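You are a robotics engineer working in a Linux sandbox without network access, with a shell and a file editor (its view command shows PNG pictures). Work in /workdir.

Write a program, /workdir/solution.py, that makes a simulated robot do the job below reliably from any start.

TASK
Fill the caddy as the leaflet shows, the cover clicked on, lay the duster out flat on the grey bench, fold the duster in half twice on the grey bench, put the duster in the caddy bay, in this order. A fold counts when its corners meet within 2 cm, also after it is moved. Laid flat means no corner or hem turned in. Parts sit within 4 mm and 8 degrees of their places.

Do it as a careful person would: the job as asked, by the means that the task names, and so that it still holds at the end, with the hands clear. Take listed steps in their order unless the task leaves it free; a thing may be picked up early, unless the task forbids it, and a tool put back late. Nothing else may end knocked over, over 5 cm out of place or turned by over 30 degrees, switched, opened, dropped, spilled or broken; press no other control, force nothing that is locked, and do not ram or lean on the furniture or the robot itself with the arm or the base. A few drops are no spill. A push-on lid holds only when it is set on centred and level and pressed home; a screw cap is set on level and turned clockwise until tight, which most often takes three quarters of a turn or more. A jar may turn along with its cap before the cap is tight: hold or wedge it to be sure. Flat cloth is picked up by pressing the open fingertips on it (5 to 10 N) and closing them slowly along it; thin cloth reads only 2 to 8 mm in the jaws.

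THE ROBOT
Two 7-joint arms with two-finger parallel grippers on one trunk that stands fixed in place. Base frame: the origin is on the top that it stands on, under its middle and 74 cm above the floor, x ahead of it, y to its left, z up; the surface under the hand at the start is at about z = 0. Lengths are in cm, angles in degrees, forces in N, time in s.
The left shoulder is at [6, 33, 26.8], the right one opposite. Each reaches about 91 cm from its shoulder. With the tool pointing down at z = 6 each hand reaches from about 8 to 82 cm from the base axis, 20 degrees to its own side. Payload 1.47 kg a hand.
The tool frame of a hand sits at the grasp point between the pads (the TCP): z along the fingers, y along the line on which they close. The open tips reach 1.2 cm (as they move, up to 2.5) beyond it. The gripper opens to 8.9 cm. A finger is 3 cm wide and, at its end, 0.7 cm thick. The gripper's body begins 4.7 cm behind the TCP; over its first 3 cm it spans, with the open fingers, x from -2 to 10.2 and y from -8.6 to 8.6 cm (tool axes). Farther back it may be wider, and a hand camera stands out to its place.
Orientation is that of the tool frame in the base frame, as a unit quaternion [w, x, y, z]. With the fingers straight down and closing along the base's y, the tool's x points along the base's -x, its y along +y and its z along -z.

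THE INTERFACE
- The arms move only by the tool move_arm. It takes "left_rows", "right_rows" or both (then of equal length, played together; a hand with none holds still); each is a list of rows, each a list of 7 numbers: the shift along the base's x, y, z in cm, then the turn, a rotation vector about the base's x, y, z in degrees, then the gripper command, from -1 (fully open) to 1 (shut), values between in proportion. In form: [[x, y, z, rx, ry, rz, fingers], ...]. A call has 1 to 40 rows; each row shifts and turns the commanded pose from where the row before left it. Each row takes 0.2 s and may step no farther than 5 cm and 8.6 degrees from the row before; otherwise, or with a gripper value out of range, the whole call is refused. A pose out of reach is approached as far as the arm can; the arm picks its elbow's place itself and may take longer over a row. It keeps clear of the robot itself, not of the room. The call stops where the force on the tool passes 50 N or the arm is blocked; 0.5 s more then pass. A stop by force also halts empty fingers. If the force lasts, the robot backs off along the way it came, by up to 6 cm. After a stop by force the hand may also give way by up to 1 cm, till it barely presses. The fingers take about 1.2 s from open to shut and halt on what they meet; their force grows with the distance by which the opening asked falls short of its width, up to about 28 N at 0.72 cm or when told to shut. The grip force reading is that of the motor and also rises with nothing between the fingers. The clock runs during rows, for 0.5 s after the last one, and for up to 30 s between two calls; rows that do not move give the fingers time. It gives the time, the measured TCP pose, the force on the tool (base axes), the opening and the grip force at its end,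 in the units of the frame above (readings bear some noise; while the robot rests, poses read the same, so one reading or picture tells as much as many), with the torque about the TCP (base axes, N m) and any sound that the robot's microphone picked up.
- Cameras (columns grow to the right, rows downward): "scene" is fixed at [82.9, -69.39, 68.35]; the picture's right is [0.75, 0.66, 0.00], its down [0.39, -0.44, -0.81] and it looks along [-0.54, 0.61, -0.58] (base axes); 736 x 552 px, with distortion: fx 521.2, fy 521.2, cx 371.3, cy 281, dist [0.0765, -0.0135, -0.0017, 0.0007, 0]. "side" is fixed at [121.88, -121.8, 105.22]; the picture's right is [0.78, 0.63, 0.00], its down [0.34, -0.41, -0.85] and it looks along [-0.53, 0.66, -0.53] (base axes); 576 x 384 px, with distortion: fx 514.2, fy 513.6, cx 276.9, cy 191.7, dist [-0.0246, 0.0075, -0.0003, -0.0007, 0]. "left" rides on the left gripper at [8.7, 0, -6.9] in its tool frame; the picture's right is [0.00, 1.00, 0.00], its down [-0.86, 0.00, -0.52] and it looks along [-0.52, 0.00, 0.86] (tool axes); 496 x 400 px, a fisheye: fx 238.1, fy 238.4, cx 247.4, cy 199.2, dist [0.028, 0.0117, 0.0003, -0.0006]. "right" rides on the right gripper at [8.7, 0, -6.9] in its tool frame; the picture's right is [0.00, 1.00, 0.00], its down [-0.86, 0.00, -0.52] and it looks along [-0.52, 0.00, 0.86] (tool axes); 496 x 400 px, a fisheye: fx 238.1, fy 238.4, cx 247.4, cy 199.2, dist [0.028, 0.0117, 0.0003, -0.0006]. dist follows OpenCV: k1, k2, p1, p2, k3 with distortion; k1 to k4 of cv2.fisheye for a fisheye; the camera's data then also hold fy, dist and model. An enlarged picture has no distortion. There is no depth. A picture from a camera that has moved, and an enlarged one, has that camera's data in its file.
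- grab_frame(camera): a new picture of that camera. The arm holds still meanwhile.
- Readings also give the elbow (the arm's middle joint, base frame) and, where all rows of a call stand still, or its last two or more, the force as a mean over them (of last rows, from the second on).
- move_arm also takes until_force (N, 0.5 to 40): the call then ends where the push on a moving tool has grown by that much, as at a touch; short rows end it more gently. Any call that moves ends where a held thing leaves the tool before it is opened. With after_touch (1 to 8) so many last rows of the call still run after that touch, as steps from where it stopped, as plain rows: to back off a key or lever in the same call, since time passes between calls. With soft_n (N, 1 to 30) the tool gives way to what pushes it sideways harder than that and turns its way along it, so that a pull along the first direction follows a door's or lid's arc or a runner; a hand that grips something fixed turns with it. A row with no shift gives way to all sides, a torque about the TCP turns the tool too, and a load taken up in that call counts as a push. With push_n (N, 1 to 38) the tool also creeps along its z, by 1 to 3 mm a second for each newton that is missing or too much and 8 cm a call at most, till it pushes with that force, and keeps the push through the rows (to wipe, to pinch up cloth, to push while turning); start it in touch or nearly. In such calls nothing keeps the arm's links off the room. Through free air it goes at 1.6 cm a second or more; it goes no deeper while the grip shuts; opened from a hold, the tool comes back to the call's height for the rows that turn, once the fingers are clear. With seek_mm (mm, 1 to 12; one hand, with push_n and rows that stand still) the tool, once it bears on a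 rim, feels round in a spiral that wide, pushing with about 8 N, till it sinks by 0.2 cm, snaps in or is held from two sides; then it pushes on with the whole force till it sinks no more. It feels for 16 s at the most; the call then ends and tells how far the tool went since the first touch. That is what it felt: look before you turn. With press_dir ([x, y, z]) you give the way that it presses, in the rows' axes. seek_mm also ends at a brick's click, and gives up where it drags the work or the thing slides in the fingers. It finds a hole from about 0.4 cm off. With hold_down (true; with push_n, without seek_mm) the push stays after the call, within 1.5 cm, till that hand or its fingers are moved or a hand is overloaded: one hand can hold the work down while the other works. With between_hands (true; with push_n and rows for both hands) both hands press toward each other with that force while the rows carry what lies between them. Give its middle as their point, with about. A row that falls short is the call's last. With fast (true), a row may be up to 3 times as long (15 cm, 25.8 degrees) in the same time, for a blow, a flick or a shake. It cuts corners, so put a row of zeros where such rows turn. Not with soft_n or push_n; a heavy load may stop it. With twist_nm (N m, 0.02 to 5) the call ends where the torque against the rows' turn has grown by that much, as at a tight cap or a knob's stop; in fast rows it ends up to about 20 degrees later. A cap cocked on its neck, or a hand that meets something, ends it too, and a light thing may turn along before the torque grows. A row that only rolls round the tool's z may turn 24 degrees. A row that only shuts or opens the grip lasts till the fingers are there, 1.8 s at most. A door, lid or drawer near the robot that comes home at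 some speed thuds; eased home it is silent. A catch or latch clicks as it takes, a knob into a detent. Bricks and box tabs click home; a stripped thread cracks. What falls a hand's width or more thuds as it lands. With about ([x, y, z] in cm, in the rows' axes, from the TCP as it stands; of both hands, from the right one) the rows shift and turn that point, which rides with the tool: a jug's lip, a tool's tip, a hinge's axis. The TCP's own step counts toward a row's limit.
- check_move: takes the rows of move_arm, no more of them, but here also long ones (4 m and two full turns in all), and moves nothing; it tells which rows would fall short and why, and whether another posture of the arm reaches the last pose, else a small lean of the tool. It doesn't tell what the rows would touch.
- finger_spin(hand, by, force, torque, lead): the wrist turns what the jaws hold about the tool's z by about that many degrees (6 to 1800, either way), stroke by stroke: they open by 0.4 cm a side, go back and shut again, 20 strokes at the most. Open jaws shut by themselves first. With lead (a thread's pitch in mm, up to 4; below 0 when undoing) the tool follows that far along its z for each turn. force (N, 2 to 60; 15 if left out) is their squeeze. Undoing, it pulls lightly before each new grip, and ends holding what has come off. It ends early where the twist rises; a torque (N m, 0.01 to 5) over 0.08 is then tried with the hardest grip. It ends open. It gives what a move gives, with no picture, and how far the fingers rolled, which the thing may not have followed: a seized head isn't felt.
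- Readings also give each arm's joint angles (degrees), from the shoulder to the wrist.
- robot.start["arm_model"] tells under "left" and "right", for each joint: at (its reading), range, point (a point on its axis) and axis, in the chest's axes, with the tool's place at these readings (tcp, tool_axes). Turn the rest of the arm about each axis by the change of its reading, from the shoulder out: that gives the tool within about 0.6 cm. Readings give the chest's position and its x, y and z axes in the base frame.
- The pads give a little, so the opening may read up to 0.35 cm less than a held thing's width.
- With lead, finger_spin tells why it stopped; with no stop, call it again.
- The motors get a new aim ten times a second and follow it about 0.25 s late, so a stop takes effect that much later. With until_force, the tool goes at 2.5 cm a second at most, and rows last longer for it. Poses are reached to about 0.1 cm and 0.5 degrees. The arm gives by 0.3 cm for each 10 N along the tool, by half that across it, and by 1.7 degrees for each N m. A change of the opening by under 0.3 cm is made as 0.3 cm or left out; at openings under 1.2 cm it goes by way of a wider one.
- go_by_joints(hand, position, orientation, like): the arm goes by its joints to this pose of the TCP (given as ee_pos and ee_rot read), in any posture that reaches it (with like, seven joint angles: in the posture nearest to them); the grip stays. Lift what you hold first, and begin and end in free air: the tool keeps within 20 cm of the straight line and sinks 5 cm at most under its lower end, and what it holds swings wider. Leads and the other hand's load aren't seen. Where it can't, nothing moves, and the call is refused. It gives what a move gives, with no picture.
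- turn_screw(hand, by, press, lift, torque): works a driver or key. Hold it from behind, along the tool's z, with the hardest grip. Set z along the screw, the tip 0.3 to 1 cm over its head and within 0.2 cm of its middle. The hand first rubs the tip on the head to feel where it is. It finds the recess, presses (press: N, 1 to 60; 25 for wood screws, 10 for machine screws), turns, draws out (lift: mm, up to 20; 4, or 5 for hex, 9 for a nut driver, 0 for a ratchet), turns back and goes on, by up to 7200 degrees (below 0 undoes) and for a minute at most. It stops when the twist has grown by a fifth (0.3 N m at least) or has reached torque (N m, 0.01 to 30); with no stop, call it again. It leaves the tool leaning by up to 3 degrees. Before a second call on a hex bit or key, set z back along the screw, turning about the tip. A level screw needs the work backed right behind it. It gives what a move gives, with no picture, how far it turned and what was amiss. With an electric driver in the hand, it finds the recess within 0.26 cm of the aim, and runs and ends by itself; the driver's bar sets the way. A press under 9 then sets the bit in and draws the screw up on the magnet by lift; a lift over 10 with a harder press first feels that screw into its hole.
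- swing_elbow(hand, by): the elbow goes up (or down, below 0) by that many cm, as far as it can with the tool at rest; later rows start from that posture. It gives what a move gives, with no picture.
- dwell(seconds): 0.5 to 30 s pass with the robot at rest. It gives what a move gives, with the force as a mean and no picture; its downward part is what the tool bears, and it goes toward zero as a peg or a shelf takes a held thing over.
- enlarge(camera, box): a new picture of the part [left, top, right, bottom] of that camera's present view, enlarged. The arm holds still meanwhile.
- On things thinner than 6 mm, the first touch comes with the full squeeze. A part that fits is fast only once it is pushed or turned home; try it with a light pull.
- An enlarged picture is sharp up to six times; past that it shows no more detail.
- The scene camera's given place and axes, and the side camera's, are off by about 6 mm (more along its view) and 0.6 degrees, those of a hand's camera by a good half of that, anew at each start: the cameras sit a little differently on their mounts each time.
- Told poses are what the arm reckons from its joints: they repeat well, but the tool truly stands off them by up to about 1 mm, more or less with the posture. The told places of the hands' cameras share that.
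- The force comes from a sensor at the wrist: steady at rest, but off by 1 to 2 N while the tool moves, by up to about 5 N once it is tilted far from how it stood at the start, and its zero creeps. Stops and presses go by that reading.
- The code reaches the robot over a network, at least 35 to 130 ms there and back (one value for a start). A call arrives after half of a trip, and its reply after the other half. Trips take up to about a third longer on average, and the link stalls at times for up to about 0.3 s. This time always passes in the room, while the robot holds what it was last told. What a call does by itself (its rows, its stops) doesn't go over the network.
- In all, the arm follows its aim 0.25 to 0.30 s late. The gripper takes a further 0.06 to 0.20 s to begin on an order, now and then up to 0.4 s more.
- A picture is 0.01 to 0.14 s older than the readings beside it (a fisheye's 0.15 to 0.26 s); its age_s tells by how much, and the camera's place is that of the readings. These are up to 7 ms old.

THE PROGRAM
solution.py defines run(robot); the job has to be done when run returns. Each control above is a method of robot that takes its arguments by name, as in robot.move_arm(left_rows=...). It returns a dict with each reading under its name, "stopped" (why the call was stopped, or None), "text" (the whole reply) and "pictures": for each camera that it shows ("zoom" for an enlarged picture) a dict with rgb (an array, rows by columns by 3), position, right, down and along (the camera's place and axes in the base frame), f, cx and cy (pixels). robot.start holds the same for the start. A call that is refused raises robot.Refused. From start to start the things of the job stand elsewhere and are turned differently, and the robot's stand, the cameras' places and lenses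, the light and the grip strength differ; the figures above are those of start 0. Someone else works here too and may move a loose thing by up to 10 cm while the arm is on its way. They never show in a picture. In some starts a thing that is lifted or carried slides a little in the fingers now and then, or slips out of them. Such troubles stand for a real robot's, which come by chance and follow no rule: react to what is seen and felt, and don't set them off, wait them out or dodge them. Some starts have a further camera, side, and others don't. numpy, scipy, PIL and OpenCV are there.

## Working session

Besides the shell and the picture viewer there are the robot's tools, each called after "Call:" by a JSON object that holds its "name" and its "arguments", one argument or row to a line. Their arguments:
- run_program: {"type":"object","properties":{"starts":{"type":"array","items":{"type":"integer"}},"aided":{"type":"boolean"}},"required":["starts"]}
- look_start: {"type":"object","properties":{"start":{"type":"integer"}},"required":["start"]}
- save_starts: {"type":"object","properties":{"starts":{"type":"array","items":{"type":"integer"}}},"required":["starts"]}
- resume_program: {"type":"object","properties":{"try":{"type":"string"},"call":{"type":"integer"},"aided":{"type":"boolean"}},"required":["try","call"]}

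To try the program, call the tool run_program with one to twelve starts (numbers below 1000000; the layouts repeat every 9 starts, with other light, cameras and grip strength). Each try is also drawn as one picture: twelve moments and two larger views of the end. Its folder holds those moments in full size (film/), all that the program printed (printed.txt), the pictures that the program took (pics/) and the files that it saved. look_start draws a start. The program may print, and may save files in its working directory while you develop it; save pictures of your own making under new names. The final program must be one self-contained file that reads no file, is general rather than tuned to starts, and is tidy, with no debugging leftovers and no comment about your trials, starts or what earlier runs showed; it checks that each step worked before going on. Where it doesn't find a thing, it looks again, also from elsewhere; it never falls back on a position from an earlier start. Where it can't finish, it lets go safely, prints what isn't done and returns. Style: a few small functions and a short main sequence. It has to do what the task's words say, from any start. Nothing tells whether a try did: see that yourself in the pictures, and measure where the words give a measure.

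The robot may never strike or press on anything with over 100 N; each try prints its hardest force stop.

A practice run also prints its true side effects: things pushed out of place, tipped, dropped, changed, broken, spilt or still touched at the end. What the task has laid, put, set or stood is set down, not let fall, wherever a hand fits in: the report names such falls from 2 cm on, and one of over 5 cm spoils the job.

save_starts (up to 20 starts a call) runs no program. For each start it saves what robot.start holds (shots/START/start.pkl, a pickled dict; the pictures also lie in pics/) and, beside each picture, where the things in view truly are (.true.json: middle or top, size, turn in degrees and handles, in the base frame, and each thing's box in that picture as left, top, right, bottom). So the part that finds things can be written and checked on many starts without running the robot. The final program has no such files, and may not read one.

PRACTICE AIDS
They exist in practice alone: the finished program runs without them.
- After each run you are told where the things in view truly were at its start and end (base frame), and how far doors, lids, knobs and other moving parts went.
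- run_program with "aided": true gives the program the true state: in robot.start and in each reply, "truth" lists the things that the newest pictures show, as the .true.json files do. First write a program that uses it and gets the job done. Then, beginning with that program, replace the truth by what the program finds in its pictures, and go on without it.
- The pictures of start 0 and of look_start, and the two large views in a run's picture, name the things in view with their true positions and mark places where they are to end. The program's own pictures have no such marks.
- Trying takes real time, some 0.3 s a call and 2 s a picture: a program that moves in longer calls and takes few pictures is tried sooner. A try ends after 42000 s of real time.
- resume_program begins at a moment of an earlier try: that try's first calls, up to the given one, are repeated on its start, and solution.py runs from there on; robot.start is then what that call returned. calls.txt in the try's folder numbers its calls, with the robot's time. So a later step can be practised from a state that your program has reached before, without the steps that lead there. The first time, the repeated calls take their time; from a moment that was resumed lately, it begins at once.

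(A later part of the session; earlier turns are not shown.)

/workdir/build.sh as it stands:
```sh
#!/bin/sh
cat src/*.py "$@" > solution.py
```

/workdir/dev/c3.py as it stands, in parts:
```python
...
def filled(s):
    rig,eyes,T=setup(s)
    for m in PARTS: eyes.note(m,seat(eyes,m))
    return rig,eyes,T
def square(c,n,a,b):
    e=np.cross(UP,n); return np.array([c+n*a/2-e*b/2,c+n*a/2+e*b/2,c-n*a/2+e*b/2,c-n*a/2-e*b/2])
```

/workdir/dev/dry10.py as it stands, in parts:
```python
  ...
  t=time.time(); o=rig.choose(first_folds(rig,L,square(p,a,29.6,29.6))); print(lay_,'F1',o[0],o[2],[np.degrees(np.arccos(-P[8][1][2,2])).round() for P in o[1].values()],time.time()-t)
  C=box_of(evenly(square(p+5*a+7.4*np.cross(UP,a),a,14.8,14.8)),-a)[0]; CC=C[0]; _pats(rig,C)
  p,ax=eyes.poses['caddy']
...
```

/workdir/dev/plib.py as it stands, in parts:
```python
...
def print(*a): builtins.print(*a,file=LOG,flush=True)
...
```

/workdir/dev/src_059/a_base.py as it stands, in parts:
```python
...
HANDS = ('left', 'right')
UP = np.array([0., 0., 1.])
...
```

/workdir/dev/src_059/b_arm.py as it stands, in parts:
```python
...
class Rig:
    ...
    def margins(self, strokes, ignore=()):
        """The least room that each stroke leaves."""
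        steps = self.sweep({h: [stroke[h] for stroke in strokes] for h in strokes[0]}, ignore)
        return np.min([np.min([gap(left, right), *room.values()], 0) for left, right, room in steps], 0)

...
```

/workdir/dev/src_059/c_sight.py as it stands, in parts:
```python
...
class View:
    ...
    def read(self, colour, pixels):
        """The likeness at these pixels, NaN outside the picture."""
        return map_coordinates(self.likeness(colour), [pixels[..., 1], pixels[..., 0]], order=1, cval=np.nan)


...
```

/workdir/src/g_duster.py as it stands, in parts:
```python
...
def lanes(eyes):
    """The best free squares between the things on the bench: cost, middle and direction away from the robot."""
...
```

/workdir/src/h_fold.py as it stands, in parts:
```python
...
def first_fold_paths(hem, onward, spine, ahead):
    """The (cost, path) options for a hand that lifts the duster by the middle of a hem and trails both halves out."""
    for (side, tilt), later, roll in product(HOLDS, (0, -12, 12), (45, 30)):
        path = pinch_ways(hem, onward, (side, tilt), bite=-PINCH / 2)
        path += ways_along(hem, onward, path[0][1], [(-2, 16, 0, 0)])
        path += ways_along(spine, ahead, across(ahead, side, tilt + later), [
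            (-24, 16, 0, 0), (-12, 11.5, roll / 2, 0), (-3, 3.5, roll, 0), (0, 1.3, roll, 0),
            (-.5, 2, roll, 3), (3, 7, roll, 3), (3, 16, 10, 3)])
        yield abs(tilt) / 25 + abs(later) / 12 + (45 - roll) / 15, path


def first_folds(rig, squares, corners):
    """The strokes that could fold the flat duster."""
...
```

```bash
cd /workdir && cat > dev/dry11.py <<'EOF'
import os; os.makedirs('/tmp/w',exist_ok=True); os.chdir('/tmp/w')
exec(open('/workdir/dev/mock.py').read())
for lay_ in (0,2,8):
  rig,eyes,T=filled(lay_)
  L=lanes(eyes); c,p,a=L[0]; print(lay_,p,a)
  O=first_folds(rig,L[:1],square(p,a,29.6,29.6))
  M=rig.margins([o[1] for o in O])
  for sgn in (1,-1):
    S=[(o,m) for o,m in zip(O,M) if o[2]@a*sgn<0]
    for o,m in S[:4]: print(' sign',sgn,'%.2f room %.2f'%(o[0],m),[np.degrees(np.arccos(-P[8][1][2,2])).round() for P in o[1].values()])
  # per-term for roll 45
  for sgn in (1,-1):
    ahead=sgn*a; left=np.cross(UP,a)
    for hand,side in zip(HANDS,(1,-1)):
      P=list(first_fold_paths(p+side*13.3*left,ahead,p+12*ahead+side*13*left,ahead))
      m=rig.margins([{hand:x} for _,x in P]); r=np.array([round(np.degrees(np.arccos(-x[8][1][2,2]))) for _,x in P])
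      print('  ',sgn,hand,'best45 %.2f'%m[r>=44].max(),'best30 %.2f'%m[r<44].max())
EOF
python3 dev/dry11.py
```

```text
0 [36.  0.  0.] [ 1. -0.  0.]
 sign 1 4.51 room 2.00 [np.float64(32.0), np.float64(32.0)]
 sign 1 3.55 room 0.95 [np.float64(46.0), np.float64(46.0)]
 sign 1 4.03 room 0.95 [np.float64(32.0), np.float64(46.0)]
 sign 1 4.03 room 0.95 [np.float64(46.0), np.float64(32.0)]
   1 left best45 2.87 best30 4.03
   1 right best45 2.93 best30 4.03
   -1 left best45 1.55 best30 0.99
   -1 right best45 1.55 best30 0.99
2 [33.  6.  0.] [0.79 0.61 0.  ]Traceback (most recent call last):
  File "/workdir/dev/dry11.py", line 7, in <module>
    M=rig.margins([o[1] for o in O])
  File "<string>", line 149, in margins
IndexError: list index out of range
```

```bash
cd /workdir && sed -i 's|+ (45 - roll) / 15, path|+ (45 - roll) / 7, path|' src/h_fold.py && sed -i 's/CC=C\[0\]; _pats(rig,C)/CC=C[0]\n  try: _pats(rig,C)\n  except Setback as e: print("pats",e)/' dev/dry10.py && ./build.sh && time python3 dev/dry10.py 2>&1 | tail -30
```

```text
0 F1 3.5488711305964302 [-1.  0. -0.] [np.float64(46.0), np.float64(46.0)] 7.519913196563721
0 8; 1 8; 2 7; 3 8; 2 F1 5.940343492523467 [-0.61  0.79 -0.  ] [np.float64(30.0), np.float64(46.0)] 6.53939962387085
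0 8; 1 8; 2 7; 3 8; 3 F1 5.4520195318176565 [-0.71  0.71 -0.  ] [np.float64(30.0), np.float64(46.0)] 6.5065717697143555
pats no safe way for the arms
0 8; 1 8; 2 7; 3 8; 8 F1 5.721461470910848 [-0.99  0.13 -0.  ] [np.float64(55.0), np.float64(45.0)] 4.471528768539429
0 8; 1 8; 2 7; 3 8; 
real	0m49.831s
user	0m49.501s
sys	0m0.419s
```

```bash
cd /workdir && ./build.sh dev/spy.py dev/cspy.py dev/s18.py && python3 -c "import ast;ast.parse(open('solution.py').read())"
```

```text
(no output)
```

Call:
{"name": "run_program", "arguments": {
  "starts": [201,202,203,204,205,206,207,208,209,210,211,212],
  "aided": true
}}

```text
start 201: the program ran to its end; ended at 991 s after 507 calls; force stops 0; side effects: none; picture: runs/069_start201/film.png
truly, at the start (base frame, cm): pump bottle middle [8.9, -11.6, 6.6], turned 19.0 degrees; slim black marker middle [20.2, -7.6, 6.9], turned 19.0 degrees; slim orange marker middle [15.0, -9.4, 6.9], turned 19.0 degrees; red eraser middle [20.7, -18.1, 2.5], turned 19.0 degrees; pump cover middle [11.2, -21.4, 2.6], turned 19.0 degrees; duster middle [28.4, 10.9, 2.0], its own corners [[37.9, 8.1, 0.3], [30.5, 1.3, 0.4], [17.4, 13.6, 0.3], [36.1, 20.4, 0.6]], 29% lying open; grey bench top [14.6, 18.0, 0.0], turned -135.0 degrees; caddy bay top [61.2, 29.3, 0.6], turned 45.0 degrees; small parts board middle [15.2, -14.7, 1.9], turned 19.0 degrees; cleaning caddy middle [58.4, 26.5, 2.0], turned 45.0 degrees
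truly, at the end (base frame, cm): pump bottle middle [46.4, 24.2, 6.3], turned 6.0 degrees; slim black marker middle [48.7, 18.6, 6.2], turned -38.0 degrees; slim orange marker middle [51.7, 21.6, 6.2], turned 13.0 degrees; red eraser middle [55.3, 15.4, 2.2], turned -45.0 degrees; pump cover middle [46.4, 24.2, 10.8], turned 13.0 degrees; duster middle [57.1, 30.0, 1.9], its own corners [[48.7, 29.6, 1.5], [48.6, 29.7, 0.9], [47.8, 29.0, 4.0], [48.8, 30.2, 1.4]], 23% lying open; grey bench top [14.6, 18.0, 0.0], turned -135.0 degrees; caddy bay top [61.0, 29.3, 0.6], turned 45.0 degrees; cleaning caddy middle [58.2, 26.5, 2.0], turned 45.0 degrees

start 202: the program ran to its end; ended at 1147 s after 574 calls; force stops 0; side effects: none; picture: runs/069_start202/film.png
truly, at the start (base frame, cm): pump bottle middle [30.5, -35.4, 6.6], turned 86.0 degrees; slim black marker middle [31.3, -23.5, 6.9], turned 86.0 degrees; slim orange marker middle [30.9, -28.9, 6.9], turned 86.0 degrees; red eraser middle [41.1, -27.1, 2.5], turned 86.0 degrees; pump cover middle [40.4, -37.1, 2.6], turned 86.0 degrees; duster middle [27.4, 2.8, 2.0], its own corners [[36.1, 7.5, 0.3], [35.7, -2.5, 0.4], [17.6, -3.1, 0.3], [26.1, 14.9, 0.6]], 29% lying open; grey bench top [12.6, -2.0, 0.0], turned -90.0 degrees; caddy bay top [37.6, 39.0, 0.6], turned 90.0 degrees; small parts board middle [35.8, -30.8, 1.9], turned 86.0 degrees; cleaning caddy middle [37.6, 35.0, 2.0], turned 90.0 degrees
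truly, at the end (base frame, cm): pump bottle middle [30.8, 25.5, 6.3], turned 124.0 degrees; slim black marker middle [36.4, 23.2, 6.2], turned 103.0 degrees; slim orange marker middle [36.4, 27.5, 6.2], turned 74.0 degrees; red eraser middle [43.2, 25.5, 2.2], turned 0.0 degrees; pump cover middle [30.8, 25.5, 10.8], turned 79.0 degrees; duster middle [37.2, 38.7, 1.8], its own corners [[31.1, 45.6, 0.9], [29.8, 44.5, 3.7], [31.2, 46.3, 2.0], [30.7, 45.6, 1.5]], 26% lying open; grey bench top [12.6, -2.0, 0.0], turned -90.0 degrees; caddy bay top [37.5, 39.5, 0.6], turned 90.0 degrees; cleaning caddy middle [37.5, 35.5, 2.0], turned 90.0 degrees; board eraser middle [68.0, 64.6, 25.9], turned 0.0 degrees

start 203: the program ran to its end; ended at 1356 s after 686 calls; force stops 0; side effects: none; picture: runs/069_start203/film.png
truly, at the start (base frame, cm): pump bottle middle [32.1, -33.4, 6.6], turned 84.0 degrees; slim black marker middle [33.4, -21.5, 6.9], turned 84.0 degrees; slim orange marker middle [32.8, -26.9, 6.9], turned 84.0 degrees; red eraser middle [43.0, -25.5, 2.5], turned 84.0 degrees; pump cover middle [41.9, -35.4, 2.6], turned 84.0 degrees; duster middle [27.4, 2.8, 2.0], its own corners [[36.1, 7.5, 0.3], [35.7, -2.5, 0.4], [17.6, -3.1, 0.3], [26.1, 14.9, 0.6]], 29% lying open; grey bench top [12.6, -2.0, 0.0], turned -90.0 degrees; caddy bay top [37.6, 39.0, 0.6], turned 90.0 degrees; small parts board middle [37.6, -29.0, 1.9], turned 84.0 degrees; cleaning caddy middle [37.6, 35.0, 2.0], turned 90.0 degrees
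truly, at the end (base frame, cm): pump bottle middle [30.6, 25.3, 6.3], turned -19.0 degrees; slim black marker middle [36.2, 23.1, 6.2], turned 84.0 degrees; slim orange marker middle [36.2, 27.4, 6.2], turned 80.0 degrees; red eraser middle [43.0, 25.5, 2.2], turned 0.0 degrees; pump cover middle [30.6, 25.3, 10.8], turned 84.0 degrees; duster middle [36.7, 38.6, 1.8], its own corners [[29.7, 44.9, 2.9], [30.5, 46.2, 1.1], [30.1, 44.9, 1.5], [29.9, 44.9, 0.9]], 26% lying open; grey bench top [12.6, -2.0, 0.0], turned -90.0 degrees; caddy bay top [37.3, 39.4, 0.6], turned 90.0 degrees; cleaning caddy middle [37.3, 35.4, 2.0], turned 90.0 degrees; board eraser middle [68.0, 64.6, 25.9], turned 0.0 degrees
Setback (placing the bottle): it slipped out of the fingers
Setback (placing the eraser): it slipped out of the fingers

start 204: the program ran to its end; ended at 1198 s after 584 calls; force stops 0; side effects: none; picture: runs/069_start204/film.png
truly, at the start (base frame, cm): pump bottle middle [31.4, -32.9, 6.6], turned 83.0 degrees; slim black marker middle [32.9, -21.0, 6.9], turned 83.0 degrees; slim orange marker middle [32.2, -26.5, 6.9], turned 83.0 degrees; red eraser middle [42.5, -25.3, 2.5], turned 83.0 degrees; pump cover middle [41.2, -35.2, 2.6], turned 83.0 degrees; duster middle [27.4, 2.8, 2.0], its own corners [[36.1, 7.5, 0.3], [35.7, -2.5, 0.4], [17.6, -3.1, 0.3], [26.1, 14.9, 0.6]], 29% lying open; grey bench top [12.6, -2.0, 0.0], turned -90.0 degrees; caddy bay top [37.6, 39.0, 0.6], turned 90.0 degrees; small parts board middle [37.0, -28.6, 1.9], turned 83.0 degrees; cleaning caddy middle [37.6, 35.0, 2.0], turned 90.0 degrees
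truly, at the end (base frame, cm): pump bottle middle [30.7, 24.9, 6.3], turned 85.0 degrees; slim black marker middle [36.2, 22.6, 6.2], turned 104.0 degrees; slim orange marker middle [36.3, 26.9, 6.2], turned 94.0 degrees; red eraser middle [43.0, 24.9, 2.2], turned 0.0 degrees; pump cover middle [30.7, 24.9, 10.8], turned 88.0 degrees; duster middle [37.3, 37.9, 1.8], its own corners [[29.7, 43.7, 3.2], [31.2, 45.6, 1.9], [31.0, 45.1, 1.4], [31.3, 45.0, 0.9]], 27% lying open; grey bench top [12.6, -2.0, 0.0], turned -90.0 degrees; caddy bay top [37.6, 38.9, 0.6], turned 89.0 degrees; cleaning caddy middle [37.6, 34.9, 2.0], turned 89.0 degrees; board eraser middle [68.0, 64.6, 25.9], turned 0.0 degrees
Setback (folding and stowing the duster): the pinch missed the cloth

start 205: the program ran to its end; ended at 1021 s after 525 calls; force stops 0; side effects: none; picture: runs/069_start205/film.png
truly, at the start (base frame, cm): pump bottle middle [32.2, -34.4, 6.6], turned 109.0 degrees; slim black marker middle [28.4, -23.0, 6.9], turned 109.0 degrees; slim orange marker middle [30.2, -28.2, 6.9], turned 109.0 degrees; red eraser middle [38.8, -22.7, 2.5], turned 109.0 degrees; pump cover middle [42.0, -32.2, 2.6], turned 109.0 degrees; duster middle [27.4, 2.8, 2.0], its own corners [[36.1, 7.5, 0.3], [35.7, -2.5, 0.4], [17.6, -3.1, 0.3], [26.1, 14.9, 0.6]], 29% lying open; grey bench top [12.6, -2.0, 0.0], turned -90.0 degrees; caddy bay top [37.6, 39.0, 0.6], turned 90.0 degrees; small parts board middle [35.4, -28.1, 1.9], turned 109.0 degrees; cleaning caddy middle [37.6, 35.0, 2.0], turned 90.0 degrees
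truly, at the end (base frame, cm): pump bottle middle [30.7, 24.8, 6.3], turned 124.0 degrees; slim black marker middle [36.3, 22.5, 6.2], turned 117.0 degrees; slim orange marker middle [36.3, 26.8, 6.2], turned 103.0 degrees; red eraser middle [43.1, 24.8, 2.2], turned 0.0 degrees; pump cover middle [30.7, 24.8, 10.8], turned 123.0 degrees; duster middle [37.5, 39.8, 1.8], its own corners [[43.7, 33.3, 0.9], [44.9, 33.3, 2.6], [43.7, 31.9, 1.0], [43.8, 33.3, 1.5]], 27% lying open; grey bench top [12.6, -2.0, 0.0], turned -90.0 degrees; caddy bay top [37.6, 38.8, 0.6], turned 90.0 degrees; cleaning caddy middle [37.6, 34.8, 2.0], turned 90.0 degrees; board eraser middle [68.0, 64.6, 25.9], turned 0.0 degrees

start 206: the program ran to its end; ended at 1283 s after 639 calls; force stops 0; side effects: none; picture: runs/069_start206/film.png
truly, at the start (base frame, cm): pump bottle middle [30.0, -21.3, 6.6], turned 84.0 degrees; slim black marker middle [31.3, -9.4, 6.9], turned 84.0 degrees; slim orange marker middle [30.7, -14.8, 6.9], turned 84.0 degrees; red eraser middle [40.9, -13.5, 2.5], turned 84.0 degrees; pump cover middle [39.8, -23.4, 2.6], turned 84.0 degrees; duster middle [27.4, 12.8, 2.0], its own corners [[36.1, 17.5, 0.3], [35.7, 7.5, 0.4], [17.7, 6.9, 0.3], [26.1, 24.9, 0.6]], 29% lying open; grey bench top [12.6, 8.0, 0.0], turned -90.0 degrees; caddy bay top [37.6, 49.0, 0.6], turned 90.0 degrees; small parts board middle [35.5, -16.9, 1.9], turned 84.0 degrees; cleaning caddy middle [37.6, 45.0, 2.0], turned 90.0 degrees; board eraser middle [68.0, 74.6, 25.9], turned 0.0 degrees
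truly, at the end (base frame, cm): pump bottle middle [30.8, 35.3, 6.3], turned 84.0 degrees; slim black marker middle [36.4, 33.0, 6.2], turned 83.0 degrees; slim orange marker middle [36.4, 37.3, 6.2], turned 96.0 degrees; red eraser middle [43.2, 35.4, 2.2], turned 0.0 degrees; pump cover middle [30.8, 35.3, 10.8], turned 76.0 degrees; duster middle [38.6, 48.0, 1.8], its own corners [[32.1, 55.3, 2.1], [32.1, 55.2, 1.5], [32.8, 55.2, 0.9], [29.7, 52.5, 3.0]], 27% lying open; grey bench top [12.6, 8.0, 0.0], turned -90.0 degrees; caddy bay top [37.5, 49.3, 0.6], turned 90.0 degrees; cleaning caddy middle [37.5, 45.3, 2.0], turned 90.0 degrees; board eraser middle [68.0, 74.6, 25.9], turned 0.0 degrees
Setback (placing the bottle): the caddy has moved

start 207: the program ran to its end; ended at 1214 s after 590 calls; force stops 0; side effects: none; picture: runs/069_start207/film.png
truly, at the start (base frame, cm): pump bottle middle [33.5, -36.5, 6.6], turned 111.0 degrees; slim black marker middle [29.2, -25.3, 6.9], turned 111.0 degrees; slim orange marker middle [31.2, -30.4, 6.9], turned 111.0 degrees; red eraser middle [39.7, -24.6, 2.5], turned 111.0 degrees; pump cover middle [43.2, -33.9, 2.6], turned 111.0 degrees; duster middle [27.4, 2.8, 2.0], its own corners [[36.1, 7.5, 0.3], [35.7, -2.5, 0.4], [17.6, -3.1, 0.3], [26.1, 14.9, 0.6]], 29% lying open; grey bench top [12.6, -2.0, 0.0], turned -90.0 degrees; caddy bay top [37.6, 39.0, 0.6], turned 90.0 degrees; small parts board middle [36.4, -30.1, 1.9], turned 111.0 degrees; cleaning caddy middle [37.6, 35.0, 2.0], turned 90.0 degrees
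truly, at the end (base frame, cm): pump bottle middle [31.0, 24.9, 6.3], turned 104.0 degrees; slim black marker middle [36.6, 22.5, 6.2], turned 101.0 degrees; slim orange marker middle [36.6, 26.8, 6.2], turned 99.0 degrees; red eraser middle [43.4, 24.7, 2.2], turned 179.0 degrees; pump cover middle [31.0, 24.9, 10.8], turned 105.0 degrees; duster middle [38.3, 39.6, 1.7], its own corners [[45.0, 33.3, 2.8], [44.5, 32.2, 1.7], [45.1, 32.9, 1.5], [45.0, 32.9, 0.9]], 27% lying open; grey bench top [12.6, -2.0, 0.0], turned -90.0 degrees; caddy bay top [38.0, 38.8, 0.6], turned 89.0 degrees; cleaning caddy middle [37.9, 34.8, 2.0], turned 89.0 degrees; board eraser middle [68.0, 64.6, 25.9], turned 0.0 degrees
Setback (folding and stowing the duster): the pinch missed the cloth

start 208: the program ran to its end; ended at 1731 s after 807 calls; force stops 0; side effects: none; picture: runs/069_start208/film.png
truly, at the start (base frame, cm): pump bottle middle [30.6, -30.1, 6.6], turned 98.0 degrees; slim black marker middle [28.9, -18.2, 6.9], turned 98.0 degrees; slim orange marker middle [29.7, -23.7, 6.9], turned 98.0 degrees; red eraser middle [39.3, -19.8, 2.5], turned 98.0 degrees; pump cover middle [40.6, -29.8, 2.6], turned 98.0 degrees; duster middle [27.4, 2.8, 2.0], its own corners [[36.1, 7.5, 0.3], [35.7, -2.5, 0.4], [17.6, -3.1, 0.3], [26.1, 14.9, 0.6]], 29% lying open; grey bench top [12.6, -2.0, 0.0], turned -90.0 degrees; caddy bay top [37.6, 39.0, 0.6], turned 90.0 degrees; small parts board middle [34.8, -24.5, 1.9], turned 98.0 degrees; cleaning caddy middle [37.6, 35.0, 2.0], turned 90.0 degrees
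truly, at the end (base frame, cm): pump bottle middle [30.5, 25.8, 6.3], turned 98.0 degrees; slim black marker middle [36.1, 23.5, 6.2], turned 104.0 degrees; slim orange marker middle [36.1, 27.8, 6.2], turned 95.0 degrees; red eraser middle [42.9, 25.8, 2.2], turned 0.0 degrees; pump cover middle [30.5, 25.8, 10.8], turned 82.0 degrees; duster middle [36.9, 38.8, 1.8], its own corners [[29.7, 44.8, 3.1], [30.6, 45.7, 1.1], [30.2, 45.7, 1.8], [30.5, 46.6, 2.7]], 25% lying open; grey bench top [12.6, -2.0, 0.0], turned -90.0 degrees; caddy bay top [37.3, 39.8, 0.6], turned 90.0 degrees; cleaning caddy middle [37.3, 35.8, 2.0], turned 90.0 degrees; board eraser middle [68.0, 64.6, 25.9], turned 0.0 degrees
Setback (folding and stowing the duster): the pinch missed the cloth
Setback (folding and stowing the duster): the pinch missed the cloth
Setback (folding and stowing the duster): no safe way for the arms

start 209: the program ran to its end; ended at 1405 s after 589 calls; force stops 0; side effects: none; picture: runs/069_start209/film.png
truly, at the start (base frame, cm): pump bottle middle [6.8, -17.0, 6.6], turned 52.0 degrees; slim black marker middle [14.2, -7.5, 6.9], turned 52.0 degrees; slim orange marker middle [10.8, -11.9, 6.9], turned 52.0 degrees; red eraser middle [20.2, -16.1, 2.5], turned 52.0 degrees; pump cover middle [14.0, -23.9, 2.6], turned 52.0 degrees; duster middle [28.4, 10.9, 2.0], its own corners [[37.9, 8.1, 0.3], [30.5, 1.3, 0.4], [17.4, 13.6, 0.3], [36.1, 20.4, 0.6]], 29% lying open; grey bench top [14.6, 18.0, 0.0], turned -135.0 degrees; caddy bay top [61.2, 29.3, 0.6], turned 45.0 degrees; cleaning caddy middle [58.4, 26.5, 2.0], turned 45.0 degrees; small parts board middle [13.8, -16.1, 1.9], turned 52.0 degrees
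truly, at the end (base frame, cm): pump bottle middle [44.9, 25.2, 6.3], turned 35.0 degrees; slim black marker middle [47.1, 19.6, 6.2], turned 88.0 degrees; slim orange marker middle [50.3, 22.5, 6.2], turned 48.0 degrees; red eraser middle [53.4, 16.2, 2.4], turned -46.0 degrees; pump cover middle [44.9, 25.2, 10.8], turned 55.0 degrees; duster middle [32.1, 3.3, 1.3], its own corners [[43.5, 7.2, 1.0], [38.6, -13.1, 0.4], [38.1, 9.8, 0.3], [25.0, 18.3, 0.8]], 45% lying open; grey bench top [14.6, 18.0, 0.0], turned -135.0 degrees; caddy bay top [59.9, 29.8, 0.6], turned 43.0 degrees; small parts board middle [13.8, -16.1, 1.9], turned 52.0 degrees
Setback (folding and stowing the duster): the pinch missed the cloth
Setback (folding and stowing the duster): the pinch missed the cloth

start 210: the program ran to its end; ended at 1677 s after 699 calls; force stops 0; side effects: none; picture: runs/069_start210/film.png
truly, at the start (base frame, cm): pump bottle middle [8.9, -11.6, 6.6], turned 19.0 degrees; slim black marker middle [20.2, -7.6, 6.9], turned 19.0 degrees; slim orange marker middle [15.0, -9.4, 6.9], turned 19.0 degrees; red eraser middle [20.7, -18.1, 2.5], turned 19.0 degrees; pump cover middle [11.2, -21.4, 2.6], turned 19.0 degrees; duster middle [28.4, 10.9, 2.0], its own corners [[37.9, 8.1, 0.3], [30.5, 1.3, 0.4], [17.4, 13.6, 0.3], [36.1, 20.4, 0.6]], 29% lying open; grey bench top [14.6, 18.0, 0.0], turned -135.0 degrees; caddy bay top [61.2, 29.3, 0.6], turned 45.0 degrees; cleaning caddy middle [58.4, 26.5, 2.0], turned 45.0 degrees; small parts board middle [15.2, -14.7, 1.9], turned 19.0 degrees
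truly, at the end (base frame, cm): pump bottle middle [45.3, 26.6, 6.3], turned 19.0 degrees; slim black marker middle [47.1, 20.9, 6.2], turned -55.0 degrees; slim orange marker middle [50.4, 23.7, 6.2], turned 12.0 degrees; red eraser middle [53.4, 17.2, 2.2], turned -50.0 degrees; pump cover middle [45.3, 26.6, 10.8], turned 10.0 degrees; duster middle [26.3, 4.0, 0.9], its own corners [[29.4, -17.3, 0.3], [14.2, 3.1, 0.8], [30.0, 24.6, 0.7], [15.7, 4.1, 0.3]], 47% lying open; grey bench top [14.6, 18.0, 0.0], turned -135.0 degrees; caddy bay top [60.4, 30.5, 0.6], turned 40.0 degrees; small parts board middle [15.2, -14.6, 1.9], turned 19.0 degrees; caddy leaflet middle [-21.2, 11.1, 13.3], turned 44.0 degrees; cleaning caddy middle [57.3, 27.9, 2.0], turned 40.0 degrees
Setback (placing the eraser): the eraser has moved
Setback (placing the eraser): the eraser needs another grip

start 211: the program ran to its end; ended at 1547 s after 728 calls; force stops 0; side effects: none; picture: runs/069_start211/film.png
truly, at the start (base frame, cm): pump bottle middle [30.5, -35.4, 6.6], turned 86.0 degrees; slim black marker middle [31.3, -23.5, 6.9], turned 86.0 degrees; slim orange marker middle [30.9, -28.9, 6.9], turned 86.0 degrees; red eraser middle [41.1, -27.1, 2.5], turned 86.0 degrees; pump cover middle [40.4, -37.1, 2.6], turned 86.0 degrees; duster middle [27.4, 2.8, 2.0], its own corners [[36.1, 7.5, 0.3], [35.7, -2.5, 0.4], [17.6, -3.1, 0.3], [26.1, 14.9, 0.6]], 29% lying open; grey bench top [12.6, -2.0, 0.0], turned -90.0 degrees; caddy bay top [37.6, 39.0, 0.6], turned 90.0 degrees; small parts board middle [35.8, -30.8, 1.9], turned 86.0 degrees; cleaning caddy middle [37.6, 35.0, 2.0], turned 90.0 degrees
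truly, at the end (base frame, cm): pump bottle middle [30.8, 25.7, 6.3], turned 119.0 degrees; slim black marker middle [36.4, 23.5, 6.2], turned 82.0 degrees; slim orange marker middle [36.4, 27.8, 6.2], turned 96.0 degrees; red eraser middle [43.2, 25.9, 2.2], turned 0.0 degrees; pump cover middle [30.8, 25.7, 10.8], turned 100.0 degrees; duster middle [36.9, 38.9, 1.8], its own corners [[29.8, 45.5, 3.2], [30.0, 45.5, 1.0], [31.5, 46.2, 1.4], [31.7, 46.5, 2.7]], 25% lying open; grey bench top [12.6, -2.0, 0.0], turned -90.0 degrees; caddy bay top [37.5, 39.8, 0.6], turned 90.0 degrees; cleaning caddy middle [37.5, 35.8, 2.0], turned 90.0 degrees; board eraser middle [68.0, 64.6, 25.9], turned 0.0 degrees

start 212: the program ran to its end; ended at 2091 s after 1048 calls; force stops 0; side effects: none; picture: runs/069_start212/film.png
truly, at the start (base frame, cm): pump bottle middle [32.1, -33.4, 6.6], turned 84.0 degrees; slim black marker middle [33.4, -21.5, 6.9], turned 84.0 degrees; slim orange marker middle [32.8, -26.9, 6.9], turned 84.0 degrees; red eraser middle [43.0, -25.5, 2.5], turned 84.0 degrees; pump cover middle [41.9, -35.4, 2.6], turned 84.0 degrees; duster middle [27.4, 2.8, 2.0], its own corners [[36.1, 7.5, 0.3], [35.7, -2.5, 0.4], [17.6, -3.1, 0.3], [26.1, 14.9, 0.6]], 29% lying open; grey bench top [12.6, -2.0, 0.0], turned -90.0 degrees; caddy bay top [37.6, 39.0, 0.6], turned 90.0 degrees; small parts board middle [37.6, -29.0, 1.9], turned 84.0 degrees; cleaning caddy middle [37.6, 35.0, 2.0], turned 90.0 degrees
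truly, at the end (base frame, cm): pump bottle middle [31.2, 25.0, 6.3], turned 85.0 degrees; slim black marker middle [36.8, 22.7, 6.2], turned 103.0 degrees; slim orange marker middle [36.8, 27.0, 6.2], turned 75.0 degrees; red eraser middle [43.7, 25.0, 2.2], turned -180.0 degrees; pump cover middle [31.2, 25.0, 10.8], turned 92.0 degrees; duster middle [37.5, 39.9, 1.8], its own corners [[41.7, 33.2, 0.9], [45.7, 33.5, 1.9], [44.5, 31.7, 0.9], [43.2, 33.2, 1.2]], 28% lying open; grey bench top [12.6, -2.0, 0.0], turned -90.0 degrees; caddy bay top [38.0, 39.0, 0.6], turned 90.0 degrees; cleaning caddy middle [38.0, 35.0, 2.0], turned 90.0 degrees; board eraser middle [68.0, 64.6, 25.9], turned 0.0 degrees
Setback (placing the eraser): it slipped out of the fingers
Setback (placing the eraser): the eraser has moved
Setback (placing the eraser): the eraser has moved
Setback (placing the eraser): the eraser has moved
Setback (placing the eraser): the eraser has moved
Setback (placing the eraser): the eraser has moved
Setback (placing the eraser): the eraser has moved
Setback (placing the eraser): the eraser needs another grip
Setback (placing the eraser): the eraser is not in the fingers
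```

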